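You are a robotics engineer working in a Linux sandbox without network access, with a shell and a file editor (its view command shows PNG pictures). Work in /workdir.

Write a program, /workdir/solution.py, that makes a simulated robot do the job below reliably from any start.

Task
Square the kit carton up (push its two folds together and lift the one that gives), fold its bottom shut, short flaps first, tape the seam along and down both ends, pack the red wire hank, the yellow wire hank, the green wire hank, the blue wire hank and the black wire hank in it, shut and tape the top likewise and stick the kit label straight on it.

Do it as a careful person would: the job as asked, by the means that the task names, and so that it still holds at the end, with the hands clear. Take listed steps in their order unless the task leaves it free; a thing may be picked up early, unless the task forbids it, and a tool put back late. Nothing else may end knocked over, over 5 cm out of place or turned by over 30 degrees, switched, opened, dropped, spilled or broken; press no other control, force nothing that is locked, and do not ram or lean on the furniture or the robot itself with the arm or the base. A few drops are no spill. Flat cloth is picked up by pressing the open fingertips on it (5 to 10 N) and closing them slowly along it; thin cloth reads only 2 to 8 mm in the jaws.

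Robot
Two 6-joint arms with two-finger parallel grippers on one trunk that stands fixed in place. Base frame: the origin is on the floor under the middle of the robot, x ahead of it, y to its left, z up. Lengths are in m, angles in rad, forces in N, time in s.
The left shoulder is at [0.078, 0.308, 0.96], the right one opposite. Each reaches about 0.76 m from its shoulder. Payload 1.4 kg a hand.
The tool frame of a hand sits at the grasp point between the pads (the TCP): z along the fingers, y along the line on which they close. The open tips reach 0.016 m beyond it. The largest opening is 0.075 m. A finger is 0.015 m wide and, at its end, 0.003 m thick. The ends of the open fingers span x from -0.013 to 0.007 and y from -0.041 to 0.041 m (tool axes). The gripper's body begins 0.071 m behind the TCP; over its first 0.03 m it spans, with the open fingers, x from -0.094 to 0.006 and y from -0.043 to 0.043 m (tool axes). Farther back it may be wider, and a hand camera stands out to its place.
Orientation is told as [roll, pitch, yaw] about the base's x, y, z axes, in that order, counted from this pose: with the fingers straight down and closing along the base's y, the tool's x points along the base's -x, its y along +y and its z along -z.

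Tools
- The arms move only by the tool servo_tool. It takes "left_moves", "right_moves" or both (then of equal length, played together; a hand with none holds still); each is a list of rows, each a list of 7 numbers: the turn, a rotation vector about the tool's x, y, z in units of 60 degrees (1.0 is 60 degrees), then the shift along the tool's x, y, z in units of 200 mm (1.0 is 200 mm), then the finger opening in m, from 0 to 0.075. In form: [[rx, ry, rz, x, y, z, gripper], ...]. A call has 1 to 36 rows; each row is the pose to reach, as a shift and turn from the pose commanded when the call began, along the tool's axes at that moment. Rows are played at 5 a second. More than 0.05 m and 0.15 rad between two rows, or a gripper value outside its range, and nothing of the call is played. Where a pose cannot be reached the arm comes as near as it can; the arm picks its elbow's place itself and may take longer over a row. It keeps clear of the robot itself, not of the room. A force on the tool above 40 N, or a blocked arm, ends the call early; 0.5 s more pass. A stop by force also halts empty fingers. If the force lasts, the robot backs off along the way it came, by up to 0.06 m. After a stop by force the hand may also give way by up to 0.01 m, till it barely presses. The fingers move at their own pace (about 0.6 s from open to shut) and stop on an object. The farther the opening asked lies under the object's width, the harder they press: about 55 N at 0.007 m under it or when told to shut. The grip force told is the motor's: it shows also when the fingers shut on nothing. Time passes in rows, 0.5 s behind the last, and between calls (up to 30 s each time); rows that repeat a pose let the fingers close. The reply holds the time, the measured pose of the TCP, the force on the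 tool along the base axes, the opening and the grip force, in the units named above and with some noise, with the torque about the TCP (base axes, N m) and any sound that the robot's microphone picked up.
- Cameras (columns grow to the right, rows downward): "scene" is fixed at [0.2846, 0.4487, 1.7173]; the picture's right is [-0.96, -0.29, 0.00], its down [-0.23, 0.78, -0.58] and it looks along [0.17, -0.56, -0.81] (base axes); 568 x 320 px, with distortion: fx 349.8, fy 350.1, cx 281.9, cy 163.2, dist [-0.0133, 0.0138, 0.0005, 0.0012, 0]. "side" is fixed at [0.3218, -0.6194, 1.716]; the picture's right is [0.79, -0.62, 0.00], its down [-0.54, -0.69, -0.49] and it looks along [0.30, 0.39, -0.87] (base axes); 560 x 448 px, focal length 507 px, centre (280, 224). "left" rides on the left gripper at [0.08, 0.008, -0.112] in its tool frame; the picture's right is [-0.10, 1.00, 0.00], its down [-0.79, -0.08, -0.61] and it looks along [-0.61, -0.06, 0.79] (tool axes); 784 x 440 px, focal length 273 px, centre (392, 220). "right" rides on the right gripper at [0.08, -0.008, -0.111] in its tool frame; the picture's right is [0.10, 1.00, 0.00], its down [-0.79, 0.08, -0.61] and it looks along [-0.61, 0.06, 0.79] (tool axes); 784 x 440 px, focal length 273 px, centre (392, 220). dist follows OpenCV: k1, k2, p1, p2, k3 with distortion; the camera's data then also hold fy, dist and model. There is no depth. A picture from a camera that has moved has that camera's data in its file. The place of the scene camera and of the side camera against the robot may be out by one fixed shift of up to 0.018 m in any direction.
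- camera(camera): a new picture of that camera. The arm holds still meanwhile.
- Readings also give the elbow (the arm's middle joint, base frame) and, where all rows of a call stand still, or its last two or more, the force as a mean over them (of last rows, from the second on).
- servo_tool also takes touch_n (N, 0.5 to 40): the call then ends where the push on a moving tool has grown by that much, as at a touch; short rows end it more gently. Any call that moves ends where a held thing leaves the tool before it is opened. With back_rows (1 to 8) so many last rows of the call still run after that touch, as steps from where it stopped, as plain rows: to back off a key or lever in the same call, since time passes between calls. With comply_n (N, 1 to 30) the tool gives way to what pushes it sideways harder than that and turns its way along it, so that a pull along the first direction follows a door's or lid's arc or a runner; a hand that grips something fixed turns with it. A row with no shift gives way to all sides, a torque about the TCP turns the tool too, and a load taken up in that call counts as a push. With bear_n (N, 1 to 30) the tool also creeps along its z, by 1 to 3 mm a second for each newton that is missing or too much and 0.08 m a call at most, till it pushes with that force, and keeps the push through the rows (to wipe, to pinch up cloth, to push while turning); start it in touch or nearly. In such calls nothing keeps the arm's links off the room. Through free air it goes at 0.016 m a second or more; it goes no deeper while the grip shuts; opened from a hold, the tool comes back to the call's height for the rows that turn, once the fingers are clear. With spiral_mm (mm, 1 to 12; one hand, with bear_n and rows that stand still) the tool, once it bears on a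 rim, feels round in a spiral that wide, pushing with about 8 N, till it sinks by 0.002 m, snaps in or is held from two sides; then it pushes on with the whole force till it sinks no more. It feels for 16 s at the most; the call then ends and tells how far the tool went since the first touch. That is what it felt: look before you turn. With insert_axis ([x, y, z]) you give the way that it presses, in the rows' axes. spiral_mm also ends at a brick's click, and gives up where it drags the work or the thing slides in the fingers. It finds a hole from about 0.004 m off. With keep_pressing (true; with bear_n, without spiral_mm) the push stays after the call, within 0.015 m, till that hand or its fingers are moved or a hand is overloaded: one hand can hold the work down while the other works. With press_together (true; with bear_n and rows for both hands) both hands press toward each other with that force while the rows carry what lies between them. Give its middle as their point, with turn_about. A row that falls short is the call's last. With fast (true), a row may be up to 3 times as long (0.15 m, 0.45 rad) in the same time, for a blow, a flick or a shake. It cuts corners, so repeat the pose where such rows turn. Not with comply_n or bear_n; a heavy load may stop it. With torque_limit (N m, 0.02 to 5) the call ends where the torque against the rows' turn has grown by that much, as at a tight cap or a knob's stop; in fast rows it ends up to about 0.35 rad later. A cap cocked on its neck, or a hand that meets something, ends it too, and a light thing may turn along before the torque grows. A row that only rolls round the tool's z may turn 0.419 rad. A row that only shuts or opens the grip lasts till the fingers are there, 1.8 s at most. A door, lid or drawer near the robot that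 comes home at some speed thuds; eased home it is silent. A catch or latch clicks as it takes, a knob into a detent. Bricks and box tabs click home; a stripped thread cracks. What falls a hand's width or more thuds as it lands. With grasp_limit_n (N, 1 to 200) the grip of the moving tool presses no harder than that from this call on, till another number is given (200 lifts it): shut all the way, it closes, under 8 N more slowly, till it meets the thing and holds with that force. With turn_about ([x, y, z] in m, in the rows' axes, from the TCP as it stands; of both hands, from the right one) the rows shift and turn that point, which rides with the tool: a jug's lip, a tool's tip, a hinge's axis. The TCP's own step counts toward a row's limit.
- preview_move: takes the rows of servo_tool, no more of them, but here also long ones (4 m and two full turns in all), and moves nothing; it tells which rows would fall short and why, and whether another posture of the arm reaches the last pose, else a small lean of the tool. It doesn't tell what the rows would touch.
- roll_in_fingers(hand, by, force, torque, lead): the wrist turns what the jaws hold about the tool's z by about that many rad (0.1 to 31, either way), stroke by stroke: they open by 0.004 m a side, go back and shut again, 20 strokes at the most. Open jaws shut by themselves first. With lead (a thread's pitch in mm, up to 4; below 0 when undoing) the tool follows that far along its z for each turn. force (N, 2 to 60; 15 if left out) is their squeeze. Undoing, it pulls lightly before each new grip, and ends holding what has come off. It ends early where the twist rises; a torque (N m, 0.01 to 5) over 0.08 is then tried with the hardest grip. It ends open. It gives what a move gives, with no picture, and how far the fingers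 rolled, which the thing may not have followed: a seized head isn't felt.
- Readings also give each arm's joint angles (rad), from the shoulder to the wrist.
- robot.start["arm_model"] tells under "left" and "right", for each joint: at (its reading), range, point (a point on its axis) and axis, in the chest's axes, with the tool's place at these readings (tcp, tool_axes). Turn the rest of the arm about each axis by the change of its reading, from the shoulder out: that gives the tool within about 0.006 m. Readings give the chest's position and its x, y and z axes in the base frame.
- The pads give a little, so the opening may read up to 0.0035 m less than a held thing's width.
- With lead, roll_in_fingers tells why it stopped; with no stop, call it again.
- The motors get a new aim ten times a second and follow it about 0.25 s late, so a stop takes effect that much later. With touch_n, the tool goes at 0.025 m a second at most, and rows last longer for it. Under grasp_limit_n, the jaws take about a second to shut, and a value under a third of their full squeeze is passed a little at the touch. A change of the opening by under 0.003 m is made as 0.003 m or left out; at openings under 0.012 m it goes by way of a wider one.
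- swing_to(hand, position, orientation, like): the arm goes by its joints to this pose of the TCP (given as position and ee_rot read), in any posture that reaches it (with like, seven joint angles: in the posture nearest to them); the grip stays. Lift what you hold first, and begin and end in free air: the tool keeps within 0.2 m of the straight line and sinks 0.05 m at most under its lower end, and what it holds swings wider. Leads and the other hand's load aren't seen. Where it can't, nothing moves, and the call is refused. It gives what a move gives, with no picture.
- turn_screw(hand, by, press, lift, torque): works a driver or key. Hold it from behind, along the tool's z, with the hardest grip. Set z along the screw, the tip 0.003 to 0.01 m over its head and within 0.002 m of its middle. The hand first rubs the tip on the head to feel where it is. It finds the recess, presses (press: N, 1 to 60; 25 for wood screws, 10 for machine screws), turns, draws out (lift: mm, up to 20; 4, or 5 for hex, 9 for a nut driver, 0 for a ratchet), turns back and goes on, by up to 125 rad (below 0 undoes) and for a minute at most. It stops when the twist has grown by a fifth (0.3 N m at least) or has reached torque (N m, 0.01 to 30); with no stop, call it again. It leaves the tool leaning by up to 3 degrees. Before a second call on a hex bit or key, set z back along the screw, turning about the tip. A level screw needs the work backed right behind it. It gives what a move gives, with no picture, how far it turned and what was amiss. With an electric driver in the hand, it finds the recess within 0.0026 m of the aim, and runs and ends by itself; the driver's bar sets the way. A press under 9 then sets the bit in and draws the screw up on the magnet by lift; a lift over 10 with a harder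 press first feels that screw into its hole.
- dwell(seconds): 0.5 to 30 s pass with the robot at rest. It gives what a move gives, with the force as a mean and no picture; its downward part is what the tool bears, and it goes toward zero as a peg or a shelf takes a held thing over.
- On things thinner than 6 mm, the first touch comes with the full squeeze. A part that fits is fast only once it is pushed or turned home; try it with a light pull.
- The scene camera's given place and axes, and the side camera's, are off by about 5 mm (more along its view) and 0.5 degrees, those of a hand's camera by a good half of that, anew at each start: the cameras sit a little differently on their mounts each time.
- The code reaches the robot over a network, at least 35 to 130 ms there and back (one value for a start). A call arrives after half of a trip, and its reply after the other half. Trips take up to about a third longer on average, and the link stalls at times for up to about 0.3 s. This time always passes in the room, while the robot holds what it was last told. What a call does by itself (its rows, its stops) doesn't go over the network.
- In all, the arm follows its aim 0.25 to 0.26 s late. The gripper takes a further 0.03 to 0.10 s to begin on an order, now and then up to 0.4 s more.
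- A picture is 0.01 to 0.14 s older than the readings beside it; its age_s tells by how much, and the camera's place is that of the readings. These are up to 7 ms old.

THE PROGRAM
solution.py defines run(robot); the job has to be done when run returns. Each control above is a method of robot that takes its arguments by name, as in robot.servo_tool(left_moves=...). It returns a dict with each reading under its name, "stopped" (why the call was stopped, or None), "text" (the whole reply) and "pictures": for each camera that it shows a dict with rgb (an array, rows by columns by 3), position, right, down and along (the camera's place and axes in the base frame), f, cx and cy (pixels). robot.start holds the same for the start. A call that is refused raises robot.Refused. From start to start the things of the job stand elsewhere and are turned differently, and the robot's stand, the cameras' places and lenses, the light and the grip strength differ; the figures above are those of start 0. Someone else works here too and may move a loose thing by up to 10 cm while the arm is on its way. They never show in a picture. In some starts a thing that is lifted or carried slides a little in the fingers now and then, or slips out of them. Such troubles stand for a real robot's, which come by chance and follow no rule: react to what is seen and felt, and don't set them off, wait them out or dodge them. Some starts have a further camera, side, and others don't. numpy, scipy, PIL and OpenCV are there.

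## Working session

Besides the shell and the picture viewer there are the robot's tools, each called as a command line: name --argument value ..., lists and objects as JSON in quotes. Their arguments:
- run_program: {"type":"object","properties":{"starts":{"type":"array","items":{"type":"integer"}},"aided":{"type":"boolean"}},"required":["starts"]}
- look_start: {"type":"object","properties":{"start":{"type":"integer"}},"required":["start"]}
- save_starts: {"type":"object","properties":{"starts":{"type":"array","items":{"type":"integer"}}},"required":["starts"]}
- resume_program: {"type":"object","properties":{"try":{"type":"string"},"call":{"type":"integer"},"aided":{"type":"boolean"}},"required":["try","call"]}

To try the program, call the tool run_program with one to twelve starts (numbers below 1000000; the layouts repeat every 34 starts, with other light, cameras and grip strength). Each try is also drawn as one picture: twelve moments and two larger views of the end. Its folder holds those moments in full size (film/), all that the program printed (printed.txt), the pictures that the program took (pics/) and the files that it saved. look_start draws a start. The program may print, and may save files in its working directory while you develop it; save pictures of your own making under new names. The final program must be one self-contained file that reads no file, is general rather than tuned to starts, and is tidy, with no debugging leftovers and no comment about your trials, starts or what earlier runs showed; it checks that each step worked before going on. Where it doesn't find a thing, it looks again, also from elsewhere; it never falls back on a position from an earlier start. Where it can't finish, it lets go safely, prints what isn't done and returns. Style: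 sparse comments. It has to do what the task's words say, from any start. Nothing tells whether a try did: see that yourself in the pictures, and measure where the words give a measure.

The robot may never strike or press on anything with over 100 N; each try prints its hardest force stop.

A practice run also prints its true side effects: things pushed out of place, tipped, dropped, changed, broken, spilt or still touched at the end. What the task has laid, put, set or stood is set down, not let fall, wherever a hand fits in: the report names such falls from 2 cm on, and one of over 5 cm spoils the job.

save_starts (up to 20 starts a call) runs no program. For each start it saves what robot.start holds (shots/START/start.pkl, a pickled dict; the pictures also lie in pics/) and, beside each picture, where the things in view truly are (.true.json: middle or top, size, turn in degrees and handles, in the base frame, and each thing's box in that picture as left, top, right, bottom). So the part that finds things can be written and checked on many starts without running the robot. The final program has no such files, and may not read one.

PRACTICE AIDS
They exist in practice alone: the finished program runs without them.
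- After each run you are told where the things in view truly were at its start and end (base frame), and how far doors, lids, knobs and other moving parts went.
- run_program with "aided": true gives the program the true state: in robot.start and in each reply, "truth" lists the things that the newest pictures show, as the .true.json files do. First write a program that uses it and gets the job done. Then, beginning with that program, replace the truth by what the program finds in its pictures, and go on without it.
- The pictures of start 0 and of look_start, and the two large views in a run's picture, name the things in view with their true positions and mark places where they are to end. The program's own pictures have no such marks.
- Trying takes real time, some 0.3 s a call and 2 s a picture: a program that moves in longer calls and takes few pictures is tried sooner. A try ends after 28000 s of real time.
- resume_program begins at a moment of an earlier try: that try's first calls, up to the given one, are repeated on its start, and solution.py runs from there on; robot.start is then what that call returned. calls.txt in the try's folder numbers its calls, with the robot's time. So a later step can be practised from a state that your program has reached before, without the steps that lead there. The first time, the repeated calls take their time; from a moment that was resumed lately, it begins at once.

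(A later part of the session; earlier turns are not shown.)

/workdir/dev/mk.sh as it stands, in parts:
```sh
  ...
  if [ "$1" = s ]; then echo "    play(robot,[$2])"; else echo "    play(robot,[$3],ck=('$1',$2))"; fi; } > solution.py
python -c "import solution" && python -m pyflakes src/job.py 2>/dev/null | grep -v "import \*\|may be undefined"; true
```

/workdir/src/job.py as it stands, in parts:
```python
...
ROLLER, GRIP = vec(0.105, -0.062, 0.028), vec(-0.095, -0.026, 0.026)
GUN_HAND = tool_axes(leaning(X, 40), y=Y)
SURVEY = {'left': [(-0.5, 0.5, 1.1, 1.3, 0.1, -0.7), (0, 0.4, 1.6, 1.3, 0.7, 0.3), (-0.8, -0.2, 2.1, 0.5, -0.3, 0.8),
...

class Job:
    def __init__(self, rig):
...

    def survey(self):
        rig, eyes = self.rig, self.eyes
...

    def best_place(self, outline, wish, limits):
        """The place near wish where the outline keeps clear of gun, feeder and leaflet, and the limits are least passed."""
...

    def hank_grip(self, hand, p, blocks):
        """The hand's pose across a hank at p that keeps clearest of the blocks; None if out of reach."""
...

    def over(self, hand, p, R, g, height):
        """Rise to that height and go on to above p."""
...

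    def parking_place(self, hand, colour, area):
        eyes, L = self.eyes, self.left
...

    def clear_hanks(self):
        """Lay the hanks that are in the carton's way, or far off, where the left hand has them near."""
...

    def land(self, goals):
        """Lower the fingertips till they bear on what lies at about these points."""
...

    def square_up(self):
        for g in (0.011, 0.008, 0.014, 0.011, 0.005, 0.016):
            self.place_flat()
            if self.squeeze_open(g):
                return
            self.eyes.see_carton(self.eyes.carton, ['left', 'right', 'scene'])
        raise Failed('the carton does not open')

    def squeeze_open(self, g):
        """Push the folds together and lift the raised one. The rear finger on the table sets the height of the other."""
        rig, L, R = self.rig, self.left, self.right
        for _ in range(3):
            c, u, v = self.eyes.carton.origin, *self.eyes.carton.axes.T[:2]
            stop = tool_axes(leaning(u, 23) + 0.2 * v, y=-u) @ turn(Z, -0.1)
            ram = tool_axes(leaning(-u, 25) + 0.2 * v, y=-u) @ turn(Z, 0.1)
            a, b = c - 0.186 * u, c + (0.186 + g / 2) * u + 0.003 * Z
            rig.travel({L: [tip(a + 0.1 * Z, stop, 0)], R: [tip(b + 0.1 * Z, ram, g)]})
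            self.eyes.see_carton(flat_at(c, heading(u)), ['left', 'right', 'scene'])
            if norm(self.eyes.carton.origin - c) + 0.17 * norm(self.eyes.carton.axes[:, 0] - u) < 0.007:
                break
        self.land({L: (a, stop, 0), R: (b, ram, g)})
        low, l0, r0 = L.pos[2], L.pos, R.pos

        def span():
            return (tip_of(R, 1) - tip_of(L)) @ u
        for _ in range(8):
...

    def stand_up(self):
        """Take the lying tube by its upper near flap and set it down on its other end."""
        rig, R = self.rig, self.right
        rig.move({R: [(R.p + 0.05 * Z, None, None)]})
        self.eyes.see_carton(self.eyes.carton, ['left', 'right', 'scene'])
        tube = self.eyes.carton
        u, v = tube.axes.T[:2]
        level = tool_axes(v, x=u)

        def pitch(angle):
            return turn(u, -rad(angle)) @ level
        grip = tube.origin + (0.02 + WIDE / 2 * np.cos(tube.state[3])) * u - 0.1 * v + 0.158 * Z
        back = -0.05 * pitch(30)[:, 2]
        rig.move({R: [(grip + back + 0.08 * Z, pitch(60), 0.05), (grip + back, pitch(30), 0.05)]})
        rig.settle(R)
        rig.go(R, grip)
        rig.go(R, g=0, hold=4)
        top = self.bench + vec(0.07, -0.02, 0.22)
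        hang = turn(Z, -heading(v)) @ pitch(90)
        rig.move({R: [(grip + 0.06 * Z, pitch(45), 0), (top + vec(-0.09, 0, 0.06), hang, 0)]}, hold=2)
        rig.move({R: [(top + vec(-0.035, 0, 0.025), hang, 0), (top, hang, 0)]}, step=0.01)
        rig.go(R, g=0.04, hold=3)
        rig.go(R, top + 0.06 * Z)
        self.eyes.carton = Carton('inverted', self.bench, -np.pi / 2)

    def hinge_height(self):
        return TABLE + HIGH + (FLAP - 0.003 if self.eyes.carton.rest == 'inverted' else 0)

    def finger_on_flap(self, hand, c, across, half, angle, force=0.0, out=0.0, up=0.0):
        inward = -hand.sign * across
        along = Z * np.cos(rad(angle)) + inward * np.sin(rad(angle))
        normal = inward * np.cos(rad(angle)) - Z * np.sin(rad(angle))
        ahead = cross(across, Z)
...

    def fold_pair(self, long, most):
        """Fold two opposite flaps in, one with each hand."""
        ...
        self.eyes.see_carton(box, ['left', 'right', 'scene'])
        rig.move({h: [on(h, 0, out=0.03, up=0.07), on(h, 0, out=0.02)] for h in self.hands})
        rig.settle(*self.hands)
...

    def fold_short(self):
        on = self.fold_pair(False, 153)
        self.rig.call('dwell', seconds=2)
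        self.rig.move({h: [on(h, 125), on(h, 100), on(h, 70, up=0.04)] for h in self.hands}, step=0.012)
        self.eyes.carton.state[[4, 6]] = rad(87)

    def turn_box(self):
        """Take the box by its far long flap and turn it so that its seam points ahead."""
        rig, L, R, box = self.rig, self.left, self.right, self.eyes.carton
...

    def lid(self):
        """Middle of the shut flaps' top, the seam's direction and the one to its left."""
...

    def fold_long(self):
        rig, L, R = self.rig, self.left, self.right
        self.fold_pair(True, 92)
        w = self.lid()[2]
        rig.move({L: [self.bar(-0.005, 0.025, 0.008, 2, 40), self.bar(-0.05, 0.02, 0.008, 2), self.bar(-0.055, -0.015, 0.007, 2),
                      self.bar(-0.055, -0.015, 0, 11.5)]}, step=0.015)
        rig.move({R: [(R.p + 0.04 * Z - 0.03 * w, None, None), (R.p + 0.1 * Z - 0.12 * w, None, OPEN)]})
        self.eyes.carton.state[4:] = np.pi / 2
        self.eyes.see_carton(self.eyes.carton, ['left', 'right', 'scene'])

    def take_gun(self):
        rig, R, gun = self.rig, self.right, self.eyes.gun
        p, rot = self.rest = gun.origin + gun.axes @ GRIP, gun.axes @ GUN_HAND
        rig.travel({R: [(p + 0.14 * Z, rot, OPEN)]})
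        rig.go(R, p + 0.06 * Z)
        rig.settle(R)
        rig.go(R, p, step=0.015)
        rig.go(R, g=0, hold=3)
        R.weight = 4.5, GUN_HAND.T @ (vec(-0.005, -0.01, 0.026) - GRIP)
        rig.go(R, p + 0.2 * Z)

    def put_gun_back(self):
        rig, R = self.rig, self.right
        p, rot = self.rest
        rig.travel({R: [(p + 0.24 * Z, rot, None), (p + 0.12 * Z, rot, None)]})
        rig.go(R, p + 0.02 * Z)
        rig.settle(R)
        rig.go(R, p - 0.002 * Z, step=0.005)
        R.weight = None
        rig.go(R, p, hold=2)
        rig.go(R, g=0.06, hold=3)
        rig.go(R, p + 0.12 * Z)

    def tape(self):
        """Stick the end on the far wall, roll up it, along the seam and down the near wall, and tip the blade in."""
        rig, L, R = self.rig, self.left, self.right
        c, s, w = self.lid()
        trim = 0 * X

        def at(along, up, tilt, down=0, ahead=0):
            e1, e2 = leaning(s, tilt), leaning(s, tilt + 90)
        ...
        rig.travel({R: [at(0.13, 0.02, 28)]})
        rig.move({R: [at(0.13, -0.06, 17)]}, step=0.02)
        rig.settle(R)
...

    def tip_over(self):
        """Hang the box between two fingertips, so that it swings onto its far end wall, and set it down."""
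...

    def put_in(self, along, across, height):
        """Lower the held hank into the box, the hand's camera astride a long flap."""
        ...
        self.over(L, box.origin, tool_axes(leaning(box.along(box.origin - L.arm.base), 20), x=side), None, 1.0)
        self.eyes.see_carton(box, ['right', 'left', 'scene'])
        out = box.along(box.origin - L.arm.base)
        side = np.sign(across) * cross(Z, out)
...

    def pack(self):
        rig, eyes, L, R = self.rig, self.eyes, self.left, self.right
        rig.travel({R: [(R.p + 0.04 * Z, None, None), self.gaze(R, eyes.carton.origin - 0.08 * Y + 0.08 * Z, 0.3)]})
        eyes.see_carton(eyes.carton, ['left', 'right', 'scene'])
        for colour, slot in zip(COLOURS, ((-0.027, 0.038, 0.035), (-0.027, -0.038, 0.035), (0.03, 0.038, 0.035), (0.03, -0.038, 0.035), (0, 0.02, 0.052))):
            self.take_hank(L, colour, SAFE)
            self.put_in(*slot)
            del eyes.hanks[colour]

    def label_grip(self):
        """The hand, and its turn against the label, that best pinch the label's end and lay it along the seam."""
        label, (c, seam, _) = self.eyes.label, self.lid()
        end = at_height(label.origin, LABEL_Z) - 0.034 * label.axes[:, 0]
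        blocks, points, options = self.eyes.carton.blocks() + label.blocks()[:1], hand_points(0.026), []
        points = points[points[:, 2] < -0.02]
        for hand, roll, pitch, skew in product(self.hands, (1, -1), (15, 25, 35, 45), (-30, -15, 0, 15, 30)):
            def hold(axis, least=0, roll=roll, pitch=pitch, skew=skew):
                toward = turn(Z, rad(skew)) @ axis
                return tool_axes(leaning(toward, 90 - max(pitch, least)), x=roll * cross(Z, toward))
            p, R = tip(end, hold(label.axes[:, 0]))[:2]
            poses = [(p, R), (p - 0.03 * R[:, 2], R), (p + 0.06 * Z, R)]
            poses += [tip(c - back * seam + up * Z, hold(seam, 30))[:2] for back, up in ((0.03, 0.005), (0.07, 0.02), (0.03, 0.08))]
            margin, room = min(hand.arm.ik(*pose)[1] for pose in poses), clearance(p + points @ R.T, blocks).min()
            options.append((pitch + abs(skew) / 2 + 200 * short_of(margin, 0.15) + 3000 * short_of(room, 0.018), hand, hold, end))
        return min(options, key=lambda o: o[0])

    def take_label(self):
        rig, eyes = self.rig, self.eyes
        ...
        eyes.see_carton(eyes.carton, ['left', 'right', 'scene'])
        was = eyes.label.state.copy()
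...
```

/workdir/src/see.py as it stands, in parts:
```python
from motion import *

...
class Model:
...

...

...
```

View /workdir/out/a.png

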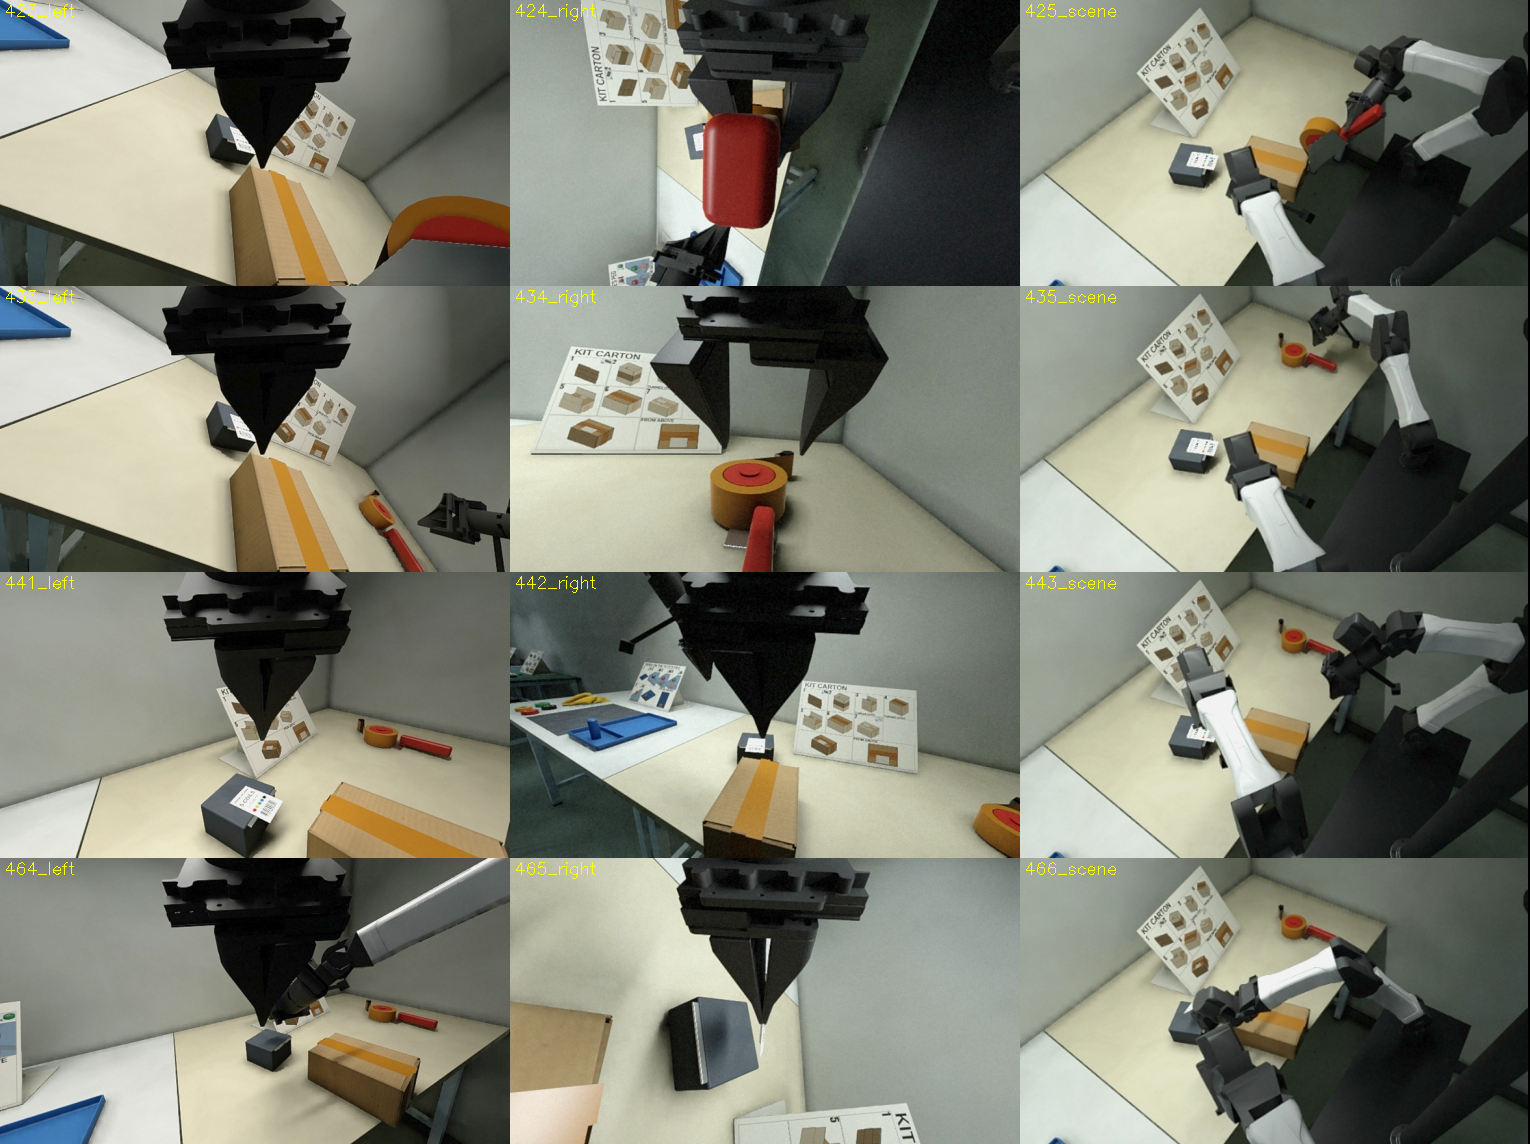

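```bash
cd /workdir; cp -r src src_085; python - <<'E'
s=open('src/motion.py').read()
s=s.replace('''        reply = self.call('swing_to', hand=hand.side, position=position.tolist(), orientation=to_rpy(axes).tolist())
        hand.resync()
''','''        try:
            reply = self.call('swing_to', hand=hand.side, position=position.tolist(), orientation=to_rpy(axes).tolist())
        except self.robot.Refused:
            return
        hand.resync()
''')
open('src/motion.py','w').write(s)

s=open('src/see.py').read()
a=s.index("    def see_carton(self"); b=s.index("    def see_hank(self")
s=s[:a]+'''    def borne_out(self, model, views):
        misfit = model.misfit(views)
        print(type(model).__name__, getattr(model, 'rest', ''), model.state[:2].round(3), np.degrees(model.state[2:]).round(), model.support, np.round(misfit, 2))
        return model.support > model.least and max(misfit) < model.most

    def see_carton(self, guess, turns=(0,)):
        """Fit the carton as it is expected; True if the pictures bear that out."""
        views, self.carton = self.look(), guess
        found = copy(guess).search(views, turns).refine(views)
        if not self.borne_out(found, views):
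            return False
        self.carton = found
        return True

    def find_carton(self, shapes):
        """Seek it all over the table, in each of these shapes."""
        views, found = self.look(), []
        for shape in map(copy, shapes):
            z = (TABLE + shape.blocks()[0][1]) / 2
            start = peak(blur(votes(views, 'card', z) - votes(views, 'tape', z), 14) * (GRID[..., 0] < self.back))
            shape.state = np.r_[start[:2], shape.state[2:]]
            found.append(shape.search(views, rad([0, 45, 90, 135, 180, 225, 270, 315])).refine(views))
        best = min(found, key=lambda shape: sum(shape.misfit(views)))
        if not self.borne_out(best, views):
            return False
        self.carton = best
        return True

    def see_fixture(self, name, find):
        """Fit the gun or the label anew: near where it was, else anywhere."""
        views = self.look()
        found = copy(getattr(self, name)).search(views, step=0.015).refine(views)
        if not self.borne_out(found, views):
            found = find(views)
            if not self.borne_out(found, views):
                return False
        setattr(self, name, found)
        return True

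    def butt(self):
        """Where the gripped handle's end shows in the right hand's picture, and how large (px)."""
        rows, columns = np.nonzero(morph(self.look('right')[0].masks['red'], cv2.MORPH_OPEN, 8))
        return vec(np.median(rows), np.median(columns), np.sqrt(len(rows))) if len(rows) else 0 * X

'''+s[b:]
s=s.replace('''        return [self.view(*self.shoot(name)) for name in names]''','''        return [self.view(*self.shoot(name)) for name in names or self.fix]''')
s=s.replace("colour, behind, spread = 'card', None, ()","colour, spread, least, most = 'card', (), 25, 0.22")
s=s.replace("    colour = 'red'\n","    colour, least, most = 'red', 15, 0.35\n")
s=s.replace("colour, height = 'white', LABEL_Z","colour, height, least, most = 'white', LABEL_Z, 10, 0.45")
s=s.replace("from motion import *","from copy import deepcopy as copy\nfrom motion import *")
open('src/see.py','w').write(s)

s=open('src/job.py').read()
def cut(a,b=None):
    i=s.index(a); return s[i:s.index(b,i) if b else None]
head=s[:s.index("class Job:")]
new=head+'''def seam_at(hand, p, upright):
    """The seam's direction along which that hand can work the gun at p."""
    return turn(Z, -rad(15 if upright else 24)) @ hand.arm.outward(p)


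class Job:
    def __init__(self, rig):
        self.rig, self.eyes = rig, Eyes(rig)
        self.left, self.right = self.hands = rig.hands

    def home(self, hand):
        return vec(0.3, 0.3 * hand.sign, 1.0), DOWN, None

    def gaze(self, hand, p, distance=0.27):
        """Waypoint from which the hand's camera has p in plain view."""
        R = facing(hand.arm.outward(p), 35)
        return p - distance * R[:, 2], R, 0

    def fly(self, goals, height=SAFE):
        """Rise to that height, then go to the goals."""
        self.rig.travel({h: [(at_height(h.p, max(h.p[2], height)), None, None), goal] for h, goal in goals.items()})

    def over(self, hand, p, R, g, height):
        self.fly({hand: (at_height(p, height), R, g)}, height)

    def overlook(self, p, distance):
        self.fly({h: self.gaze(h, at_height(p, TABLE + 0.08) + 0.07 * h.sign * Y, distance) for h in self.hands})

    def locate(self, *shapes, turns=(0,)):
        """Fit the carton in the first of these shapes. If that fails, seek it from farther off and return False."""
        shapes = shapes or [self.eyes.carton]
        if self.eyes.see_carton(shapes[0], turns):
            return True
        for p, distance in ((shapes[0].origin, 0.3), (self.bench, 0.34)):
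            self.overlook(p, distance)
            if self.eyes.find_carton(shapes):
                return False
        raise Failed('the carton is not to be seen as it should be')

    def confirm(self, goals, height=SAFE, tol=0.02):
        """Go to the goals and look: True if the carton is where it was thought to be."""
        before = self.eyes.carton
        self.fly(goals, height)
        at_once = self.locate()
        if before.gap(self.eyes.carton) > tol:
            return False
        if not at_once:
            self.fly(goals, height)
        return True

'''+cut("    def survey(self):","    def best_place")+'''    def best_place(self, outline, wish, limits, along=lambda p: X):
        """The place near wish where the outline keeps clear of gun, feeder and leaflet, and the limits are least passed."""
        places = GRID[near(wish, 0.18)][::2] + TABLE * Z
        room = clearance(np.array([p + outline @ turn(Z, -heading(along(p))) for p in places]), self.eyes.fixtures()).min(1)
        lacks = short_of(room, 0.02) + limits(places)
        return places[np.argmin(np.linalg.norm((places - wish)[:, :2], axis=1) + 8 * lacks)]

    def plan(self):
        """Choose where to open the carton, to stand it up (bench), to fill it (berth) and to tape it (spot)."""
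        front, L, R = self.eyes.front, self.left, self.right
        outline = np.vstack([rim((0.115, 0.17)), rim((0.03, 0.02), 0, -0.22 * Y), rim((0.115, 0.03), 0, 0.22 * Y + 0.06 * Z)])
        self.opening_place = self.best_place(outline, vec(0.45, -0.23, 0), lambda p: short_of(p[:, 0], front + 0.09) + short_of(p[:, 1], -0.28))
        outline = np.array([0.125 * az(a) for a in np.arange(32) * np.pi / 16])
        self.bench = self.best_place(outline, vec(0.4, -0.13, 0), lambda p: short_of(p[:, 0], front + 0.1))
        self.berth = self.best_place(outline, vec(0.41, -0.1, 0), lambda p: short_of(p[:, 0], front + 0.1) + short_of(0.55, range_from(L, p)) / 4)
        outline = np.vstack([rim((0.11, 0.08)), rim((0.04, 0.03), 0, 0.135 * X)])
        self.spot = self.best_place(outline, vec(0.46, -0.14, 0), lambda p: short_of(p[:, 0], front + 0.1) + np.abs(range_from(R, p) - 0.433) / 2,
                                    lambda p: seam_at(R, p, True))
        print('plan', self.opening_place, self.bench, self.berth, self.spot)

    def work_area(self):
        flat = self.eyes.carton
        turning = wrap(-np.pi / 2 - flat.state[2])
        swept = [block(flat.origin + k * (self.opening_place - flat.origin), SAFE, az(flat.state[2] + k * turning), (0.175, 0.12))
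                 for k in np.linspace(0, 1, 6)]
        return swept + [block(self.opening_place + 0.02 * Y, SAFE, X, (0.125, 0.19))] + [
            block(p, SAFE, radius=0.125) for p in (self.bench, self.berth, self.spot)]

'''+cut("    def hank_grip(self","    def over(self")+'''    def find_hank(self, colour, hand):
        """Look for it from where the hand is; then from elsewhere, which gives False."""
        eyes = self.eyes
        if eyes.see_hank(colour, [hand.side]):
            return True
        for left, right in (((0.45, 0.25), (0.5, -0.1)), ((0.6, 0.1), (0.6, -0.25)), ((0.35, 0.05), (0.4, -0.35))):
            if eyes.see_hank(colour, eyes.fix):
                return False
            self.fly({h: self.gaze(h, at_height(p, TABLE), 0.32) for h, p in zip(self.hands, (left, right))})
        if eyes.see_hank(colour, eyes.fix):
            return False
        raise Failed(f'the {colour} hank is not to be seen')

    def draw_in(self, hand, colour, height):
        """Drag a hank that lies too far off for a grip nearer under a fingertip."""
        p, out = at_height(self.eyes.hanks[colour], TABLE + 0.024), hand.arm.outward(self.eyes.hanks[colour])
        R = facing(out, 52)
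        self.over(hand, *tip(p - 0.06 * out, R, 0)[:3], height)
        self.land({hand: (p - 0.008 * out, R, 0)})
        self.rig.move({hand: [tip(p - back * out, R, 0, -5 * Z) for back in (0.012, 0.1)]}, step=0.01)
        self.rig.go(hand, hand.p + 0.06 * Z)
        self.find_hank(colour, hand)

    def take_hank(self, colour, height):
        """Grip it, with the left hand if that reaches it; gives the hand."""
        rig, eyes, (L, R) = self.rig, self.eyes, self.hands
        for _ in range(8):
            seen = eyes.hanks[colour]
            hand, other = (L, R) if range_from(L, seen) < max(0.62, range_from(R, seen)) else (R, L)
            if other.p[2] < height or norm((other.p - seen) * LEVEL) < 0.3 and other.p[1] * other.sign < 0.17:
                self.fly({other: self.home(other)}, height)
            grip = self.hank_grip(hand, seen, eyes.blocks(colour))
            if not grip:
                self.draw_in(hand, colour, height)
                continue
            p, rot = grip
            self.over(hand, p, rot, OPEN, height)
            rig.go(hand, p + 0.07 * Z)
            rig.settle(hand)
            if not self.find_hank(colour, hand) or norm(eyes.hanks[colour] - seen) > 0.02:
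                continue
            print('hank moved', eyes.hanks[colour] - seen)
            p = p + (eyes.hanks[colour] - seen) * LEVEL
            rig.go(hand, p + 0.03 * Z, step=0.02)
            rig.settle(hand)
            rig.go(hand, p, step=0.012)
            rig.go(hand, g=0, hold=3)
            if 0.03 < hand.opening < 0.066:
                rig.go(hand, p + 0.04 * Z)
                if hand.opening > 0.03:
                    return hand
                rig.go(hand, g=OPEN)
            else:
                rig.go(hand, g=OPEN, hold=2)
            rig.go(hand, p + 0.07 * Z)
            self.find_hank(colour, hand)
        raise Failed(f'the {colour} hank cannot be gripped')

'''+cut("    def parking_place(self","    def clear_hanks")+'''    def park(self, hand, colour, area, height):
        """Set the held hank down outside the area, near the left hand. True if it lies there."""
        rig, eyes = self.rig, self.eyes
        place = self.parking_place(hand, colour, area)
        p, R = self.hank_grip(hand, place, eyes.blocks(colour))
        if hand is self.right:
            self.fly({self.left: self.home(self.left)}, height)
        self.over(hand, p, R, None, height)
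        rig.go(hand, p + 0.03 * Z)
        rig.settle(hand)
        rig.go(hand, p + 0.002 * Z, step=0.012)
        rig.go(hand, g=OPEN, hold=2)
        rig.go(hand, p + 0.07 * Z)
        eyes.hanks[colour] = place
        self.find_hank(colour, hand)
        print('parked', colour, place, eyes.hanks[colour])
        return norm(eyes.hanks[colour] - place) < 0.03

    def clear_hanks(self):
        """Lay the hanks that are in the carton's way, or far off, where the left hand has them near."""
        hanks, area = self.eyes.hanks, self.work_area()
        for colour in set(COLOURS) - set(hanks):
            self.find_hank(colour, self.left)
        for colour in sorted(COLOURS, key=lambda c: -hanks[c][1]):
            for _ in range(4):
                if clearance(hanks[colour], area) > 0.03 and range_from(self.left, hanks[colour]) < 0.62:
                    break
                if self.park(self.take_hank(colour, 0.87), colour, area, 0.87):
                    break

    def flat_in_place(self):
        flat = self.eyes.carton
        return abs(wrap(flat.state[2] + np.pi / 2)) < rad(8) and norm(self.opening_place - flat.origin) < 0.02

    def slide_flat(self):
        """Slide the flat carton, under one or two fingertips, toward where both hands can squeeze it."""
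        rig, eyes, L, R = self.rig, self.eyes, self.left, self.right
        start, angle = eyes.carton.origin, eyes.carton.state[2]
        turning = wrap(-np.pi / 2 - angle)
        hands = self.hands if range_from(L, start + 0.085 * Y) < 0.65 else [R]
        share = min(1, rad(50) / abs(turning)) if len(hands) > 1 else 0
        turning *= share
        end = self.opening_place if share == 1 else self.best_place(
            np.vstack([rim((0.175, 0.12), angle + k * turning) for k in (0.5, 1)]), self.opening_place, lambda p: 0)

        def touch(hand, k, up=0.0):
            p = start + k * (end - start) + (0.008 + up) * Z + 0.09 * (len(hands) - 1) * hand.sign * az(np.pi / 2 + (k - 0.5) * turning)
            return p, facing(hand.arm.outward(p), 40), 0
        if not self.confirm({h: tip(*touch(h, 0, 0.1)) for h in hands}, 0.9):
            return
        self.land({h: touch(h, 0) for h in hands})
        beyond = {h: 0.1 + 0.011 / max(norm(touch(h, 1)[0] - touch(h, 0)[0]), 0.01) for h in hands}
        rig.move({h: [tip(*touch(h, k), -8 * Z) for k in np.linspace(0, 1 + beyond[h], 7)] for h in hands}, step=0.012, hold=2)
        rig.move({h: [(h.p + 0.03 * Z, None, None)] for h in hands}, step=0.015)
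        rig.travel({h: [self.gaze(h, end + 0.06 * h.sign * Y)] for h in hands})
        self.locate(flat_at(end, angle + turning), turns=rad([0, -25, 25]))

'''+cut("    def land(self","    def square_up")+'''    def square_up(self):
        gaps = [0.011, 0.008, 0.014, 0.011, 0.005, 0.016]
        for _ in range(25):
            if not self.flat_in_place():
                self.slide_flat()
            elif self.confirm(dict(zip(self.hands, [tip(p + 0.1 * Z, R, g) for p, R, g in self.at_folds(gaps[0])])), 0.85, 0.007):
                if self.squeeze_open(gaps.pop(0)):
                    return
                self.locate()
                if not gaps:
                    break
        raise Failed('the carton does not open')

    def at_folds(self, g):
        """The left fingertips behind the low fold and the right ones, open by g, behind the raised one."""
        c, u, v = self.eyes.carton.origin, *self.eyes.carton.axes.T[:2]
        stop = tool_axes(leaning(u, 23) + 0.2 * v, y=-u) @ turn(Z, -0.1)
        ram = tool_axes(leaning(-u, 25) + 0.2 * v, y=-u) @ turn(Z, 0.1)
        return (c - 0.186 * u, stop, 0), (c + (0.186 + g / 2) * u + 0.003 * Z, ram, g)

    def squeeze_open(self, g):
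        """Push the folds together and lift the raised one. The rear finger on the table sets the height of the other."""
        rig, L, R, u = self.rig, self.left, self.right, self.eyes.carton.axes[:, 0]
        (a, stop, _), (b, ram, _) = self.at_folds(g)
'''+cut("        self.land({L: (a, stop, 0)","    def stand_up")+'''    def stand_up(self):
        """Take the lying tube by its upper near flap and set it down on its other end."""
        rig, R = self.rig, self.right
        rig.move({R: [(R.p + 0.05 * Z, None, None)]})
        self.locate()
        for _ in range(5):
            tube = self.eyes.carton
            if tube.rest == 'inverted':
                return
            u = tube.along(-Y)
            v = cross(Z, u)

            def pitch(angle):
                return turn(u, -rad(angle)) @ tool_axes(v, x=u)
            grip = tube.origin + 0.02 * u + WIDE / 2 * np.cos(tube.state[3]) * tube.axes[:, 0] - 0.1 * v + 0.158 * Z
            back = -0.05 * pitch(30)[:, 2]
            if not self.confirm({R: (grip + back + 0.08 * Z, pitch(60), 0.05)}):
                continue
            rig.go(R, grip + back, pitch(30))
            rig.settle(R)
            rig.go(R, grip)
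            rig.go(R, g=0, hold=4)
            top = self.bench + vec(0.07, -0.02, 0.22)
            hang = turn(Z, -heading(v)) @ pitch(90)
            rig.move({R: [(grip + 0.06 * Z, pitch(45), 0), (top + vec(-0.09, 0, 0.06), hang, 0)]}, hold=2)
            rig.move({R: [(top + vec(-0.035, 0, 0.025), hang, 0), (top, hang, 0)]}, step=0.01)
            rig.go(R, g=0.04, hold=3)
            rig.go(R, top + 0.08 * Z)
            self.locate(Carton('inverted', self.bench, -np.pi / 2), tube)
        raise Failed('the carton cannot be stood up')

'''+cut("    def hinge_height","    def fold_pair")+'''    def carry_box(self, place, seam, tol):
        """Carry the open box by a long flap till it stands at that place, its seam that way."""
        rig, L, R = self.rig, self.left, self.right
        for _ in range(7):
            box = self.eyes.carton
            if norm(box.origin - place) < tol and abs(wrap(box.state[2] - heading(seam), np.pi)) < 7 * tol:
                return
            along = box.along(X + Y * 1.5)
            grip = at_height(box.origin, self.hinge_height() + 0.056) + (WIDE / 2 + 0.002) * cross(along, Z)
            end = at_height(place, grip[2]) + (WIDE / 2 + 0.002) * cross(seam, Z)
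            if not self.confirm({L: (vec(0.36, 0.15, 1.02), None, None), R: (grip + 0.06 * Z, facing(along, 20), 0.05)}, grip[2] + 0.05, 0.01):
                continue
            rig.go(R, grip)
            rig.go(R, g=0, hold=4)
            rig.move({R: [(grip + 0.008 * Z, None, None), (end + 0.008 * Z + 0.006 * unit(end - grip), facing(seam, 20), None)]})
            rig.settle(R)
            rig.go(R, R.p - 0.008 * Z)
            rig.go(R, g=0.04, hold=3)
            rig.go(R, end + 0.06 * Z)
            box.state[:3] = *place[:2], heading(seam)
            self.locate()
        raise Failed('the box cannot be set in its place')

    def fold_pair(self, long, most, place, seam):
        """Fold two opposite flaps in, one with each hand."""
        rig = self.rig

        def on(hand, *args, **more):
            box = self.eyes.carton
            c = at_height(box.origin, self.hinge_height() + BOARD * long)
            return self.finger_on_flap(hand, c, cross(Z, box.along()) if long else box.along(Y), (WIDE if long else LONG) / 2, *args, **more)
        for _ in range(4):
            self.carry_box(place, seam, 0.02 if long else 0.04)
            if self.confirm({h: on(h, 0, out=0.04, up=0.08) for h in self.hands}, self.hinge_height() + 0.12):
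                break
'''+cut("        rig.move({h: [on(h, 0, out=0.03, up=0.07)","    def fold_short")+'''    def fold_short(self):
        place, seam = (self.berth, -self.left.arm.outward(self.berth)) if self.eyes.carton.sealed else (self.bench, Y)
        on = self.fold_pair(False, 153, place, seam)
        self.rig.call('dwell', seconds=2)
        self.rig.move({h: [on(h, 125), on(h, 100), on(h, 70, up=0.04)] for h in self.hands}, step=0.012)
        self.eyes.carton.state[[4, 6]] = rad(87)

'''+cut("    def lid(self","    def fold_long")+'''    def fold_long(self):
        rig, L, R = self.rig, self.left, self.right
        self.fold_pair(True, 92, self.spot, seam_at(R, self.spot, self.eyes.carton.sealed))
        w = self.lid()[2]
        rig.move({L: [self.bar(-0.005, 0.025, 0.008, 2, 40), self.bar(-0.05, 0.02, 0.008, 2), self.bar(-0.055, -0.015, 0.007, 2),
                      self.bar(-0.055, -0.015, 0, 11.5)]}, step=0.015)
        rig.move({R: [(R.p + 0.04 * Z - 0.03 * w, None, None), (R.p + 0.1 * Z - 0.12 * w, None, OPEN)]})
        self.eyes.carton.state[4:] = np.pi / 2
        if not self.eyes.see_carton(self.eyes.carton):
            raise Failed('the long flaps are not shut')

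    def take_gun(self):
        rig, eyes, R = self.rig, self.eyes, self.right
        for attempt in range(6):
            gun = eyes.gun
            rig.travel({R: [(gun.origin + gun.axes @ GRIP + 0.13 * Z, gun.axes @ GUN_HAND, OPEN)]})
            rig.settle(R)
            if not eyes.see_fixture('gun', eyes.find_gun):
                rig.travel({R: [self.gaze(R, gun.origin + 0.05 * (attempt % 3 - 1) * Y, 0.33)]})
                eyes.see_fixture('gun', eyes.find_gun)
                continue
            print('gun moved', eyes.gun.state - gun.state)
            if gun.gap(eyes.gun) > 0.02:
                continue
            p, rot = self.rest = eyes.gun.origin + eyes.gun.axes @ GRIP, eyes.gun.axes @ GUN_HAND
            rig.go(R, p + 0.06 * Z, rot)
            rig.settle(R)
            rig.go(R, p, step=0.015)
            rig.go(R, g=0, hold=3)
            if 0.016 < R.opening < 0.028:
                self.butt = eyes.butt()
                R.weight = 4.5, GUN_HAND.T @ (vec(-0.005, -0.01, 0.026) - GRIP)
                rig.go(R, p + 0.2 * Z)
                print('butt', self.butt, eyes.butt())
                return
            rig.go(R, g=OPEN, hold=3)
            rig.go(R, p + 0.1 * Z)
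        raise Failed('the tape gun cannot be gripped')

'''+cut("    def put_gun_back","    def tip_over").replace('''        rig.move({R: [at(0.13, -0.06, 17)]}, step=0.02)''','''        print('butt', self.eyes.butt())
        rig.move({R: [at(0.13, -0.06, 17)]}, step=0.02)''')+'''    def tape_cover(self):
        """The shares of the seam and of the far and near end wall that show tape."""
        c, s, w = self.lid()
        far = c + 0.15 * s + 0.1 * w + 0.05 * Z
        self.fly({self.right: (c - 0.17 * s - 0.04 * w + 0.1 * Z, facing(s, 10), OPEN),
                  self.left: (far, tool_axes(leaning(self.left.arm.outward(far), 30), x=unit(w + 0.7 * s)), OPEN)}, c[2] + 0.08)
        views = self.eyes.look()
        self.eyes.see_carton(self.eyes.carton)
        c, s, w = self.lid()
        lines = [[c + a * s + b * w for a in np.linspace(-0.09, 0.09, 19) for b in (-0.008, 0.008)]]
        lines += [[c + end * 0.102 * s - d * Z for d in np.linspace(0.01, 0.04, 7)] for end in (1, -1)]
        return [np.any([v.shows('tape', np.array(line)) for v in views if (v.at - line[0]) @ normal > 0] + [np.zeros(len(line))], 0).mean()
                for line, normal in zip(lines, (Z, s, -s))]

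    def seal(self):
        self.take_gun()
        self.rig.heard = ''
        self.tape()
        print('heard', self.rig.heard.count('snap'), 'butt', self.eyes.butt())
        self.put_gun_back()
        print('cover', np.round(self.tape_cover(), 2))

    def tip_over(self):
        """Hang the box between two fingertips, so that it swings onto its far end wall, and set it down."""
        rig, eyes = self.rig, self.eyes

        def pose(h, middle, gap=0.0, squeeze=0.0):
            inward = -h.sign * across
            R = tool_axes(leaning(inward, 44) + 0.35 * ahead, x=-ahead)
            return tip(middle - (WIDE / 2 + 0.004 + gap) * inward, R, 0, squeeze * inward)

        def through(*steps, **options):
            rig.move({h: [pose(h, *step) for step in steps] for h in self.hands}, **options)
        for _ in range(5):
            if eyes.carton.rest == 'on end':
                return
            c, ahead, across = self.lid()
            if not self.confirm({h: pose(h, c - 0.06 * ahead + 0.05 * Z, 0.06) for h in self.hands}):
                continue
            c, ahead, across = self.lid()
            start = at_height(c, TABLE + 0.102) - 0.06 * ahead
            end = at_height(c, TABLE + 0.158) + max(-0.025, eyes.front + 0.1 - c[0]) * ahead
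            through((start, 0.02))
            rig.settle(*self.hands)
            through((start,), (start, 0, 8), step=0.006, hold=2)
            through((start + 0.05 * Z + 0.015 * ahead, 0, 8), (start + 0.09 * Z + 0.025 * ahead, 0, 8),
                    (start + 0.122 * Z + 0.025 * ahead, 0, 8), (end + 0.06 * Z + 0.015 * ahead, 0, 8), step=0.012, hold=3)
            through((end + 0.02 * Z + 0.015 * ahead, 0, 8), (end, 0, 8), step=0.008)
            through((end, 0, 1), (end, 0.025), (end + 0.09 * Z, 0.06), step=0.015)
            self.locate(Carton('on end', end, heading(across), sealed=True, give=(2, 4, 4)), eyes.carton)
        raise Failed('the box cannot be turned over')

    def set_upright(self):
        """Take the box that lies on its end wall by the upper flap and stand it on its bottom."""
        rig, L, R = self.rig, self.left, self.right
        for _ in range(5):
            box = self.eyes.carton
            if box.rest == 'upright':
                return
            u, v = -box.axes.T[:2]

            def pitch(angle):
                return turn(u, -rad(angle)) @ tool_axes(v * np.cos(rad(10)) - u * np.sin(rad(10)), x=u)
            grip = at_height(box.origin, TABLE + 0.205) + 0.01 * u - 0.097 * v
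            back = -0.05 * pitch(25)[:, 2]
            if not self.confirm({L: (vec(0.36, 0.15, 1.02), DOWN, None), R: (grip + back + 0.06 * u + 0.04 * Z, pitch(40), 0.05)}):
                continue
            rig.go(R, grip + back, pitch(25))
            rig.settle(R)
            rig.go(R, grip)
            rig.go(R, g=0, hold=4)
            out = L.arm.outward(self.berth)
            top = at_height(self.berth, TABLE + 0.147) + 0.102 * out
            hang = turn(Z, heading(out) - heading(v)) @ pitch(90)
            rig.move({R: [(grip + 0.05 * Z + 0.03 * v, pitch(45), 0), (grip + 0.04 * Z + 0.08 * v, pitch(80), 0), (top + 0.08 * Z, hang, 0)]})
            rig.go(R, top, step=0.01)
            rig.go(R, g=0.04, hold=3)
            rig.go(R, top + 0.08 * Z)
            self.locate(Carton('upright', self.berth, heading(out), sealed=True, give=(2, 6, 6)), box)
        raise Failed('the box cannot be stood on its bottom')

'''+cut("    def put_in(self","    def pack(self").replace('''        self.eyes.see_carton(box, ['right', 'left', 'scene'])
''','''        self.eyes.see_carton(box)
        box = self.eyes.carton
        if L.opening < 0.03:
            return False
''')+'''    def pack(self):
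        eyes, L, R = self.eyes, self.left, self.right
        for colour, slot in zip(COLOURS, SLOTS):
            for _ in range(5):
                self.carry_box(self.berth, -L.arm.outward(self.berth), 0.04)
                watch = self.gaze(R, eyes.carton.origin - 0.08 * Y + 0.08 * Z, 0.3)
                if norm(R.p - watch[0]) > 0.03:
                    self.fly({R: watch})
                if self.take_hank(colour, SAFE) is R:
                    self.park(R, colour, [block(p, SAFE, radius=0.125) for p in (eyes.carton.origin, self.spot)], SAFE)
                elif self.put_in(*slot):
                    break
                else:
                    self.find_hank(colour, L)
            else:
                raise Failed(f'the {colour} hank cannot be put in')
            del eyes.hanks[colour]

    def label_pose(self, hold, up, slope, g=0.0):
        """Waypoint of the hand that lays the label on the flap at its side, the label's far end first."""
        hand, roll, skew = hold
        c, s, w = self.lid()
        toward, hanging = turn(Z, rad(skew)) @ s, 0.08 * turn(w, rad(slope + 2)) @ s
        ahead = min(-up / hanging[2], 1) ** 2 * (0.08 * s - hanging * LEVEL) - 0.035 * s
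        return tip(c + 0.032 * hand.sign * w + ahead + up * Z, turn(w, rad(slope)) @ tool_axes(toward, x=roll * cross(Z, toward)), g, None, -roll)

    def label_grip(self):
        """The hand, with its roll and skew against the label, that best pinches the label's end and lays it; and its pose."""
        label, lid = self.eyes.label, self.lid()[0][2]
        end = at_height(label.origin, LABEL_Z) - 0.034 * label.axes[:, 0]
        blocks, points, options = self.eyes.carton.blocks() + label.blocks()[:1], hand_points(0.026), []
        points = points[(points[:, 2] < -0.02) & (points[:, 2] > -0.15)]
        for hand, roll, pitch, skew in product(self.hands, (1, -1), (15, 25, 35, 45, 55), (-45, -30, -15, 0, 15, 30)):
            toward = turn(Z, rad(skew)) @ label.axes[:, 0]
            p, R = tip(end, tool_axes(leaning(toward, 90 - pitch), x=roll * cross(Z, toward)))[:2]
            laying = [self.label_pose((hand, roll, skew), *how)[:2] for how in ((0.017, 44), (0.1, 40), (0.012, 80))]
            margin = min(hand.arm.ik(*pose)[1] for pose in [(p, R), (p - 0.03 * R[:, 2], R), (p + 0.06 * Z, R), *laying])
            room = min(clearance(p + points @ R.T, blocks).min(), (laying[0][0] + points @ laying[0][1].T)[:, 2].min() - lid + 0.01)
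            options.append((pitch + 0.8 * abs(skew) + 300 * short_of(margin, 0.15) + 3000 * short_of(room, 0.016), (hand, roll, skew), end, R))
        print('grip', min(options, key=lambda o: o[0])[0])
        return min(options, key=lambda o: o[0])[1:]

    def see_label(self):
        """Look at the feeder and the box: True if the label is on the feeder."""
        eyes, L, R = self.eyes, self.left, self.right
        self.fly({L: self.gaze(L, at_height(eyes.label.origin, LABEL_Z) + 0.05 * Y), R: self.gaze(R, self.lid()[0] - 0.05 * Y)})
        return eyes.see_fixture('label', eyes.find_label)

    def take_label(self):
        rig, eyes = self.rig, self.eyes
        for _ in range(5):
            label, (hold, end, R) = eyes.label, self.label_grip()
            hand, other = hold[0], self.hands[hold[0] is self.left]
            print(hand.side, hold[1:], np.degrees(np.arcsin(-R[2, 2])))
            self.fly({other: self.gaze(other, vec(0.45, 0.15 * other.sign, 0.84))})
            self.fly({hand: tip(end - 0.03 * R[:, 2] + 0.12 * Z, R, 0.026)})
            rig.move({hand: [tip(end - 0.03 * R[:, 2] + 0.05 * Z, R)]}, step=0.02)
            rig.settle(hand)
            if not eyes.see_fixture('label', eyes.find_label):
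                self.see_label()
            elif label.gap(eyes.label) < 0.015:
                break
        else:
            raise Failed('the label is not to be seen on the feeder')
        print('label moved', eyes.label.state - label.state)
        end, R = end + eyes.label.origin - label.origin, turn(Z, eyes.label.state[2] - label.state[2]) @ R
        rig.move({hand: [tip(end - 0.03 * R[:, 2], R)]}, step=0.015)
        rig.settle(hand)
        rig.move({hand: [tip(end, R)]}, step=0.008)
        rig.go(hand, g=0, hold=3)
        rig.move({hand: [tip(end + up * Z + ahead * R[:, 2] * LEVEL, R) for up, ahead in ((0.02, 0.003), (0.05, 0.01), (0.11, 0))]}, step=0.008)
        self.hold = hold

    def lay_label(self):
        """Lay it down; the open fingers, tipped steeply, peel off its glue."""
        rig, hold = self.rig, self.hold
        hand = hold[0]
        rig.travel({hand: [self.label_pose(hold, 0.11, 40)]})
        self.eyes.see_carton(self.eyes.carton)
        rig.move({hand: [self.label_pose(hold, up, 40) for up in (0.11, 0.07)]}, step=0.015)
        rig.settle(hand)
        rig.move({hand: [self.label_pose(hold, up, slope) for up, slope in ((0.05, 40), (0.04, 40), (0.028, 42), (0.016, 44))]}, step=0.006)
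        rig.move({hand: [self.label_pose(hold, up, slope, 0.016) for up, slope in ((0.016, 44), (0.014, 60), (0.009, 80))]}, step=0.003)
        back = -0.02 * self.lid()[1]
        rig.move({hand: [(hand.p + 0.02 * Z + back / 2, None, None), (hand.p + 0.08 * Z + back, None, None)]}, step=0.008)

    def label_on_lid(self):
        self.overlook(self.eyes.carton.origin, 0.25)
        self.locate()
        c, s, w = self.lid()
        views, label = self.eyes.look(), Label(*(c + 0.032 * self.hold[0].sign * w)[:2], heading(s))
        label.height = c[2]
        return label if self.eyes.borne_out(label.search(views, step=0.012).refine(views), views) else None

    def rub_label(self, label):
        rig, R, (s, w) = self.rig, self.right, label.axes.T[:2]

        def on(along, across, up=0.0, force=0.0):
            return tip(at_height(label.origin, label.height + 0.002 + up) + along * s + across * w, facing(s, 12), 0, -force * Z)
        self.fly({self.left: self.home(self.left), R: on(0, 0, 0.05)})
        strokes = (0, 0), (0.04, 0), (0.04, 0.018), (-0.04, 0.018), (-0.04, -0.018), (0.04, -0.018), (0.03, 0), (-0.04, 0)
        rig.move({R: [on(0, 0, 0.01), on(0, 0)] + [on(*p, 0, 6) for p in strokes] + [on(-0.04, 0, 0.01), on(-0.04, 0, 0.06)]}, step=0.008)

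    def stick_label(self):
        if not self.see_label():
            raise Failed('the label is not to be seen on the feeder')
        self.locate()
        for _ in range(3):
            self.take_label()
            self.lay_label()
            label = self.label_on_lid()
            if label:
                self.rub_label(label)
                print('skew', np.degrees(wrap(self.label_on_lid().state[2] - self.eyes.carton.state[2], np.pi)))
                return
            if not self.see_label():
                break
        raise Failed('the label did not stick')

    def finish(self):
        self.fly({h: self.home(h) for h in self.hands})
'''
new=new.replace("GUN_HAND = tool","SLOTS = (-0.027, 0.038, 0.035), (-0.027, -0.038, 0.035), (0.03, 0.038, 0.035), (0.03, -0.038, 0.035), (0, 0.02, 0.052)\nGUN_HAND = tool")
open('src/job.py','w').write(new)
s=open('src/see.py').read()
s=s.replace('''    def masks(self, view):
        own = view.masks[self.colour]''','''    def gap(self, other):
        """About how far its parts lie from the other's."""
        return norm(self.origin - other.origin) + 0.12 * abs(wrap(self.state[2] - other.state[2], np.pi))

    def masks(self, view):
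        own = view.masks[self.colour]''')
open('src/see.py','w').write(s)
E
python -m pyflakes src/job.py | grep -v "import \*\|may be undefined"; cd dev; cat > t36.py <<'E'
from world import *
import contextlib,io
for s in range(34):
    J=world(s); E=J.eyes; L,R=J.hands
    with contextlib.redirect_stdout(io.StringIO()) as f:
        J.plan(); area=J.work_area(); todo=[c for c in COLOURS if clearance(E.hanks[c],area)<.03 or range_from(L,E.hanks[c])>.62]; pk=[]
        for c in sorted(todo,key=lambda c:-E.hanks[c][1]):
            p=E.hanks[c]; h=L if range_from(L,p)<max(.62,range_from(R,p)) else R
            g=J.hank_grip(h,p,E.blocks(c)); q=J.parking_place(h,c,area); pk.append(f"{h.side[0]}{'' if g else '!'}{clearance(q,area)*100:.0f}/{clearance(q,E.blocks(c))*100:.0f}/{range_from(L,q)*100:.0f}"); E.hanks[c]=q
        E.carton=Carton('upright',J.spot,heading(seam_at(R,J.spot,True)),short=90,long=90,sealed=True); hold,end,rot=J.label_grip()
    r=lambda p:f"{p[0]*100:.0f},{p[1]*100:.0f}"
    print(s,f'f{E.front*100:.0f}',r(J.opening_place),r(J.bench),r(J.berth),f'{range_from(L,J.berth)*100:.0f}',r(J.spot),f'{range_from(R,J.spot)*100:.0f}/{range_from(L,J.spot)*100:.0f}',hold[0].side[0],hold[1:],round(np.degrees(np.arcsin(-rot[2,2]))),f.getvalue().split()[-1][:4],*pk)
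E
python t36.py
```

```text
0 f33 45,-23 43,-13 43,-10 54 48,-20 43/65 r (-1, 0) 35 35.0 l10/7/44 l4/7/41 l13/7/34
1 f25 45,-23 40,-13 41,-10 53 46,-14 43/59 r (1, 15) 15 27.0
2 f28 45,-23 40,-13 41,-10 53 46,-14 43/59 r (1, 0) 15 15.0 l5/7/37
3 f34 44,-23 44,-13 44,-9 54 47,-14 43/60 r (-1, -15) 35 47.0 l4/7/51 l16/7/35
4 f29 44,-23 40,-13 41,-10 53 46,-14 43/59 r (-1, 0) 35 35.0 l5/7/48 l15/7/30
5 f24 42,-23 40,-13 41,-10 53 46,-14 43/59 r (-1, 0) 15 15.0 l5/6/48 l4/8/36
6 f29 45,-23 40,-13 41,-10 53 46,-14 43/59 r (-1, 0) 35 35.0 l4/7/38
7 f29 45,-23 40,-13 41,-10 53 46,-14 43/59 r (1, 0) 15 15.0 l4/7/38
8 f25 40,-24 40,-13 41,-10 53 46,-14 43/59 r (-1, 15) 15 27.0 l5/9/44 l19/7/37
9 f28 45,-23 40,-13 41,-10 53 46,-14 43/59 l (1, -30) 15 39.0 l4/7/38
10 f19 52,-15 34,-16 34,-15 53 46,-23 41/66 r (-1, 0) 15 15.0 l4/10/45 l4/7/40 l4/7/37
11 f19 39,-28 40,-13 40,-10 53 46,-14 43/59 r (-1, 0) 15 15.0 l4/7/37
12 f20 45,-23 40,-13 41,-10 53 46,-14 43/59 l (1, -15) 15 51.7 l4/7/38
13 f29 45,-23 40,-13 41,-10 53 46,-14 43/59 r (-1, -15) 35 47.0 l4/12/39 l6/7/46 r13/6/34
14 f24 43,-24 40,-13 41,-10 53 46,-14 43/59 r (1, 0) 15 21.4 l15/7/36 l5/8/36 l17/7/27
15 f19 42,-25 40,-13 41,-11 54 46,-14 43/59 r (-1, 0) 15 15.0 l14/6/31
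16 f28 42,-23 40,-13 41,-10 53 46,-14 43/59 r (-1, -15) 15 27.0 l5/7/40
17 f36 45,-23 46,-13 46,-7 55 46,-14 43/59 r (1, 15) 15 27.0 l4/12/40 l8/7/45 l14/7/36
18 f27 45,-23 40,-13 41,-10 53 43,-7 43/53 r (1, 0) 35 35.0 l4/7/36 l9/7/44
19 f29 45,-23 40,-13 41,-10 53 46,-14 43/59 r (1, 15) 15 27.0 l5/7/49 l13/6/32
20 f25 45,-23 40,-13 41,-10 53 46,-14 43/59 r (1, 15) 15 27.0 l4/10/36 r7/7/36
21 f25 45,-23 40,-13 41,-10 53 39,-2 43/46 l (1, 0) 25 25.0 l4/11/30
22 f34 45,-23 45,-13 45,-8 54 46,-14 43/59 r (1, 0) 15 15.0 r!4/6/39
23 f23 41,-23 40,-13 41,-10 53 46,-14 43/59 r (-1, 0) 15 15.0 l4/7/37 l5/6/42 r21/7/29
24 f28 45,-23 40,-13 41,-10 53 46,-14 43/59 r (-1, 0) 35 35.0 l23/7/45 l14/7/31
25 f30 45,-23 40,-13 41,-10 53 46,-14 43/59 l (1, -15) 15 39.7
26 f19 40,-28 40,-13 40,-11 54 42,-12 40/55 r (-1, 0) 15 15.0 l7/7/34 l5/7/41
27 f20 45,-24 40,-13 41,-10 53 46,-13 43/58 r (1, 0) 15 15.0 l5/9/42 l5/7/37
28 f24 45,-23 40,-13 41,-10 53 46,-14 43/59 r (-1, 0) 15 15.0 l5/7/41 l14/6/36
29 f28 45,-23 40,-13 41,-10 53 46,-14 43/59 r (1, 0) 15 15.0 l4/7/47 l4/7/37 r6/6/55
30 f19 45,-23 40,-13 41,-10 53 46,-14 43/59 r (-1, 0) 15 15.0
31 f19 44,-24 40,-13 41,-10 53 45,-11 43/57 r (-1, 0) 15 15.0 l4/13/37
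32 f25 40,-22 40,-13 39,-10 52 49,-21 43/67 r (-1, 0) 15 15.0 l4/7/39 l4/6/35 l5/7/49
33 f21 45,-23 40,-13 41,-10 53 46,-14 43/59 r (-1, 30) 15 44.0
python3.13: No module named pyflakes
```

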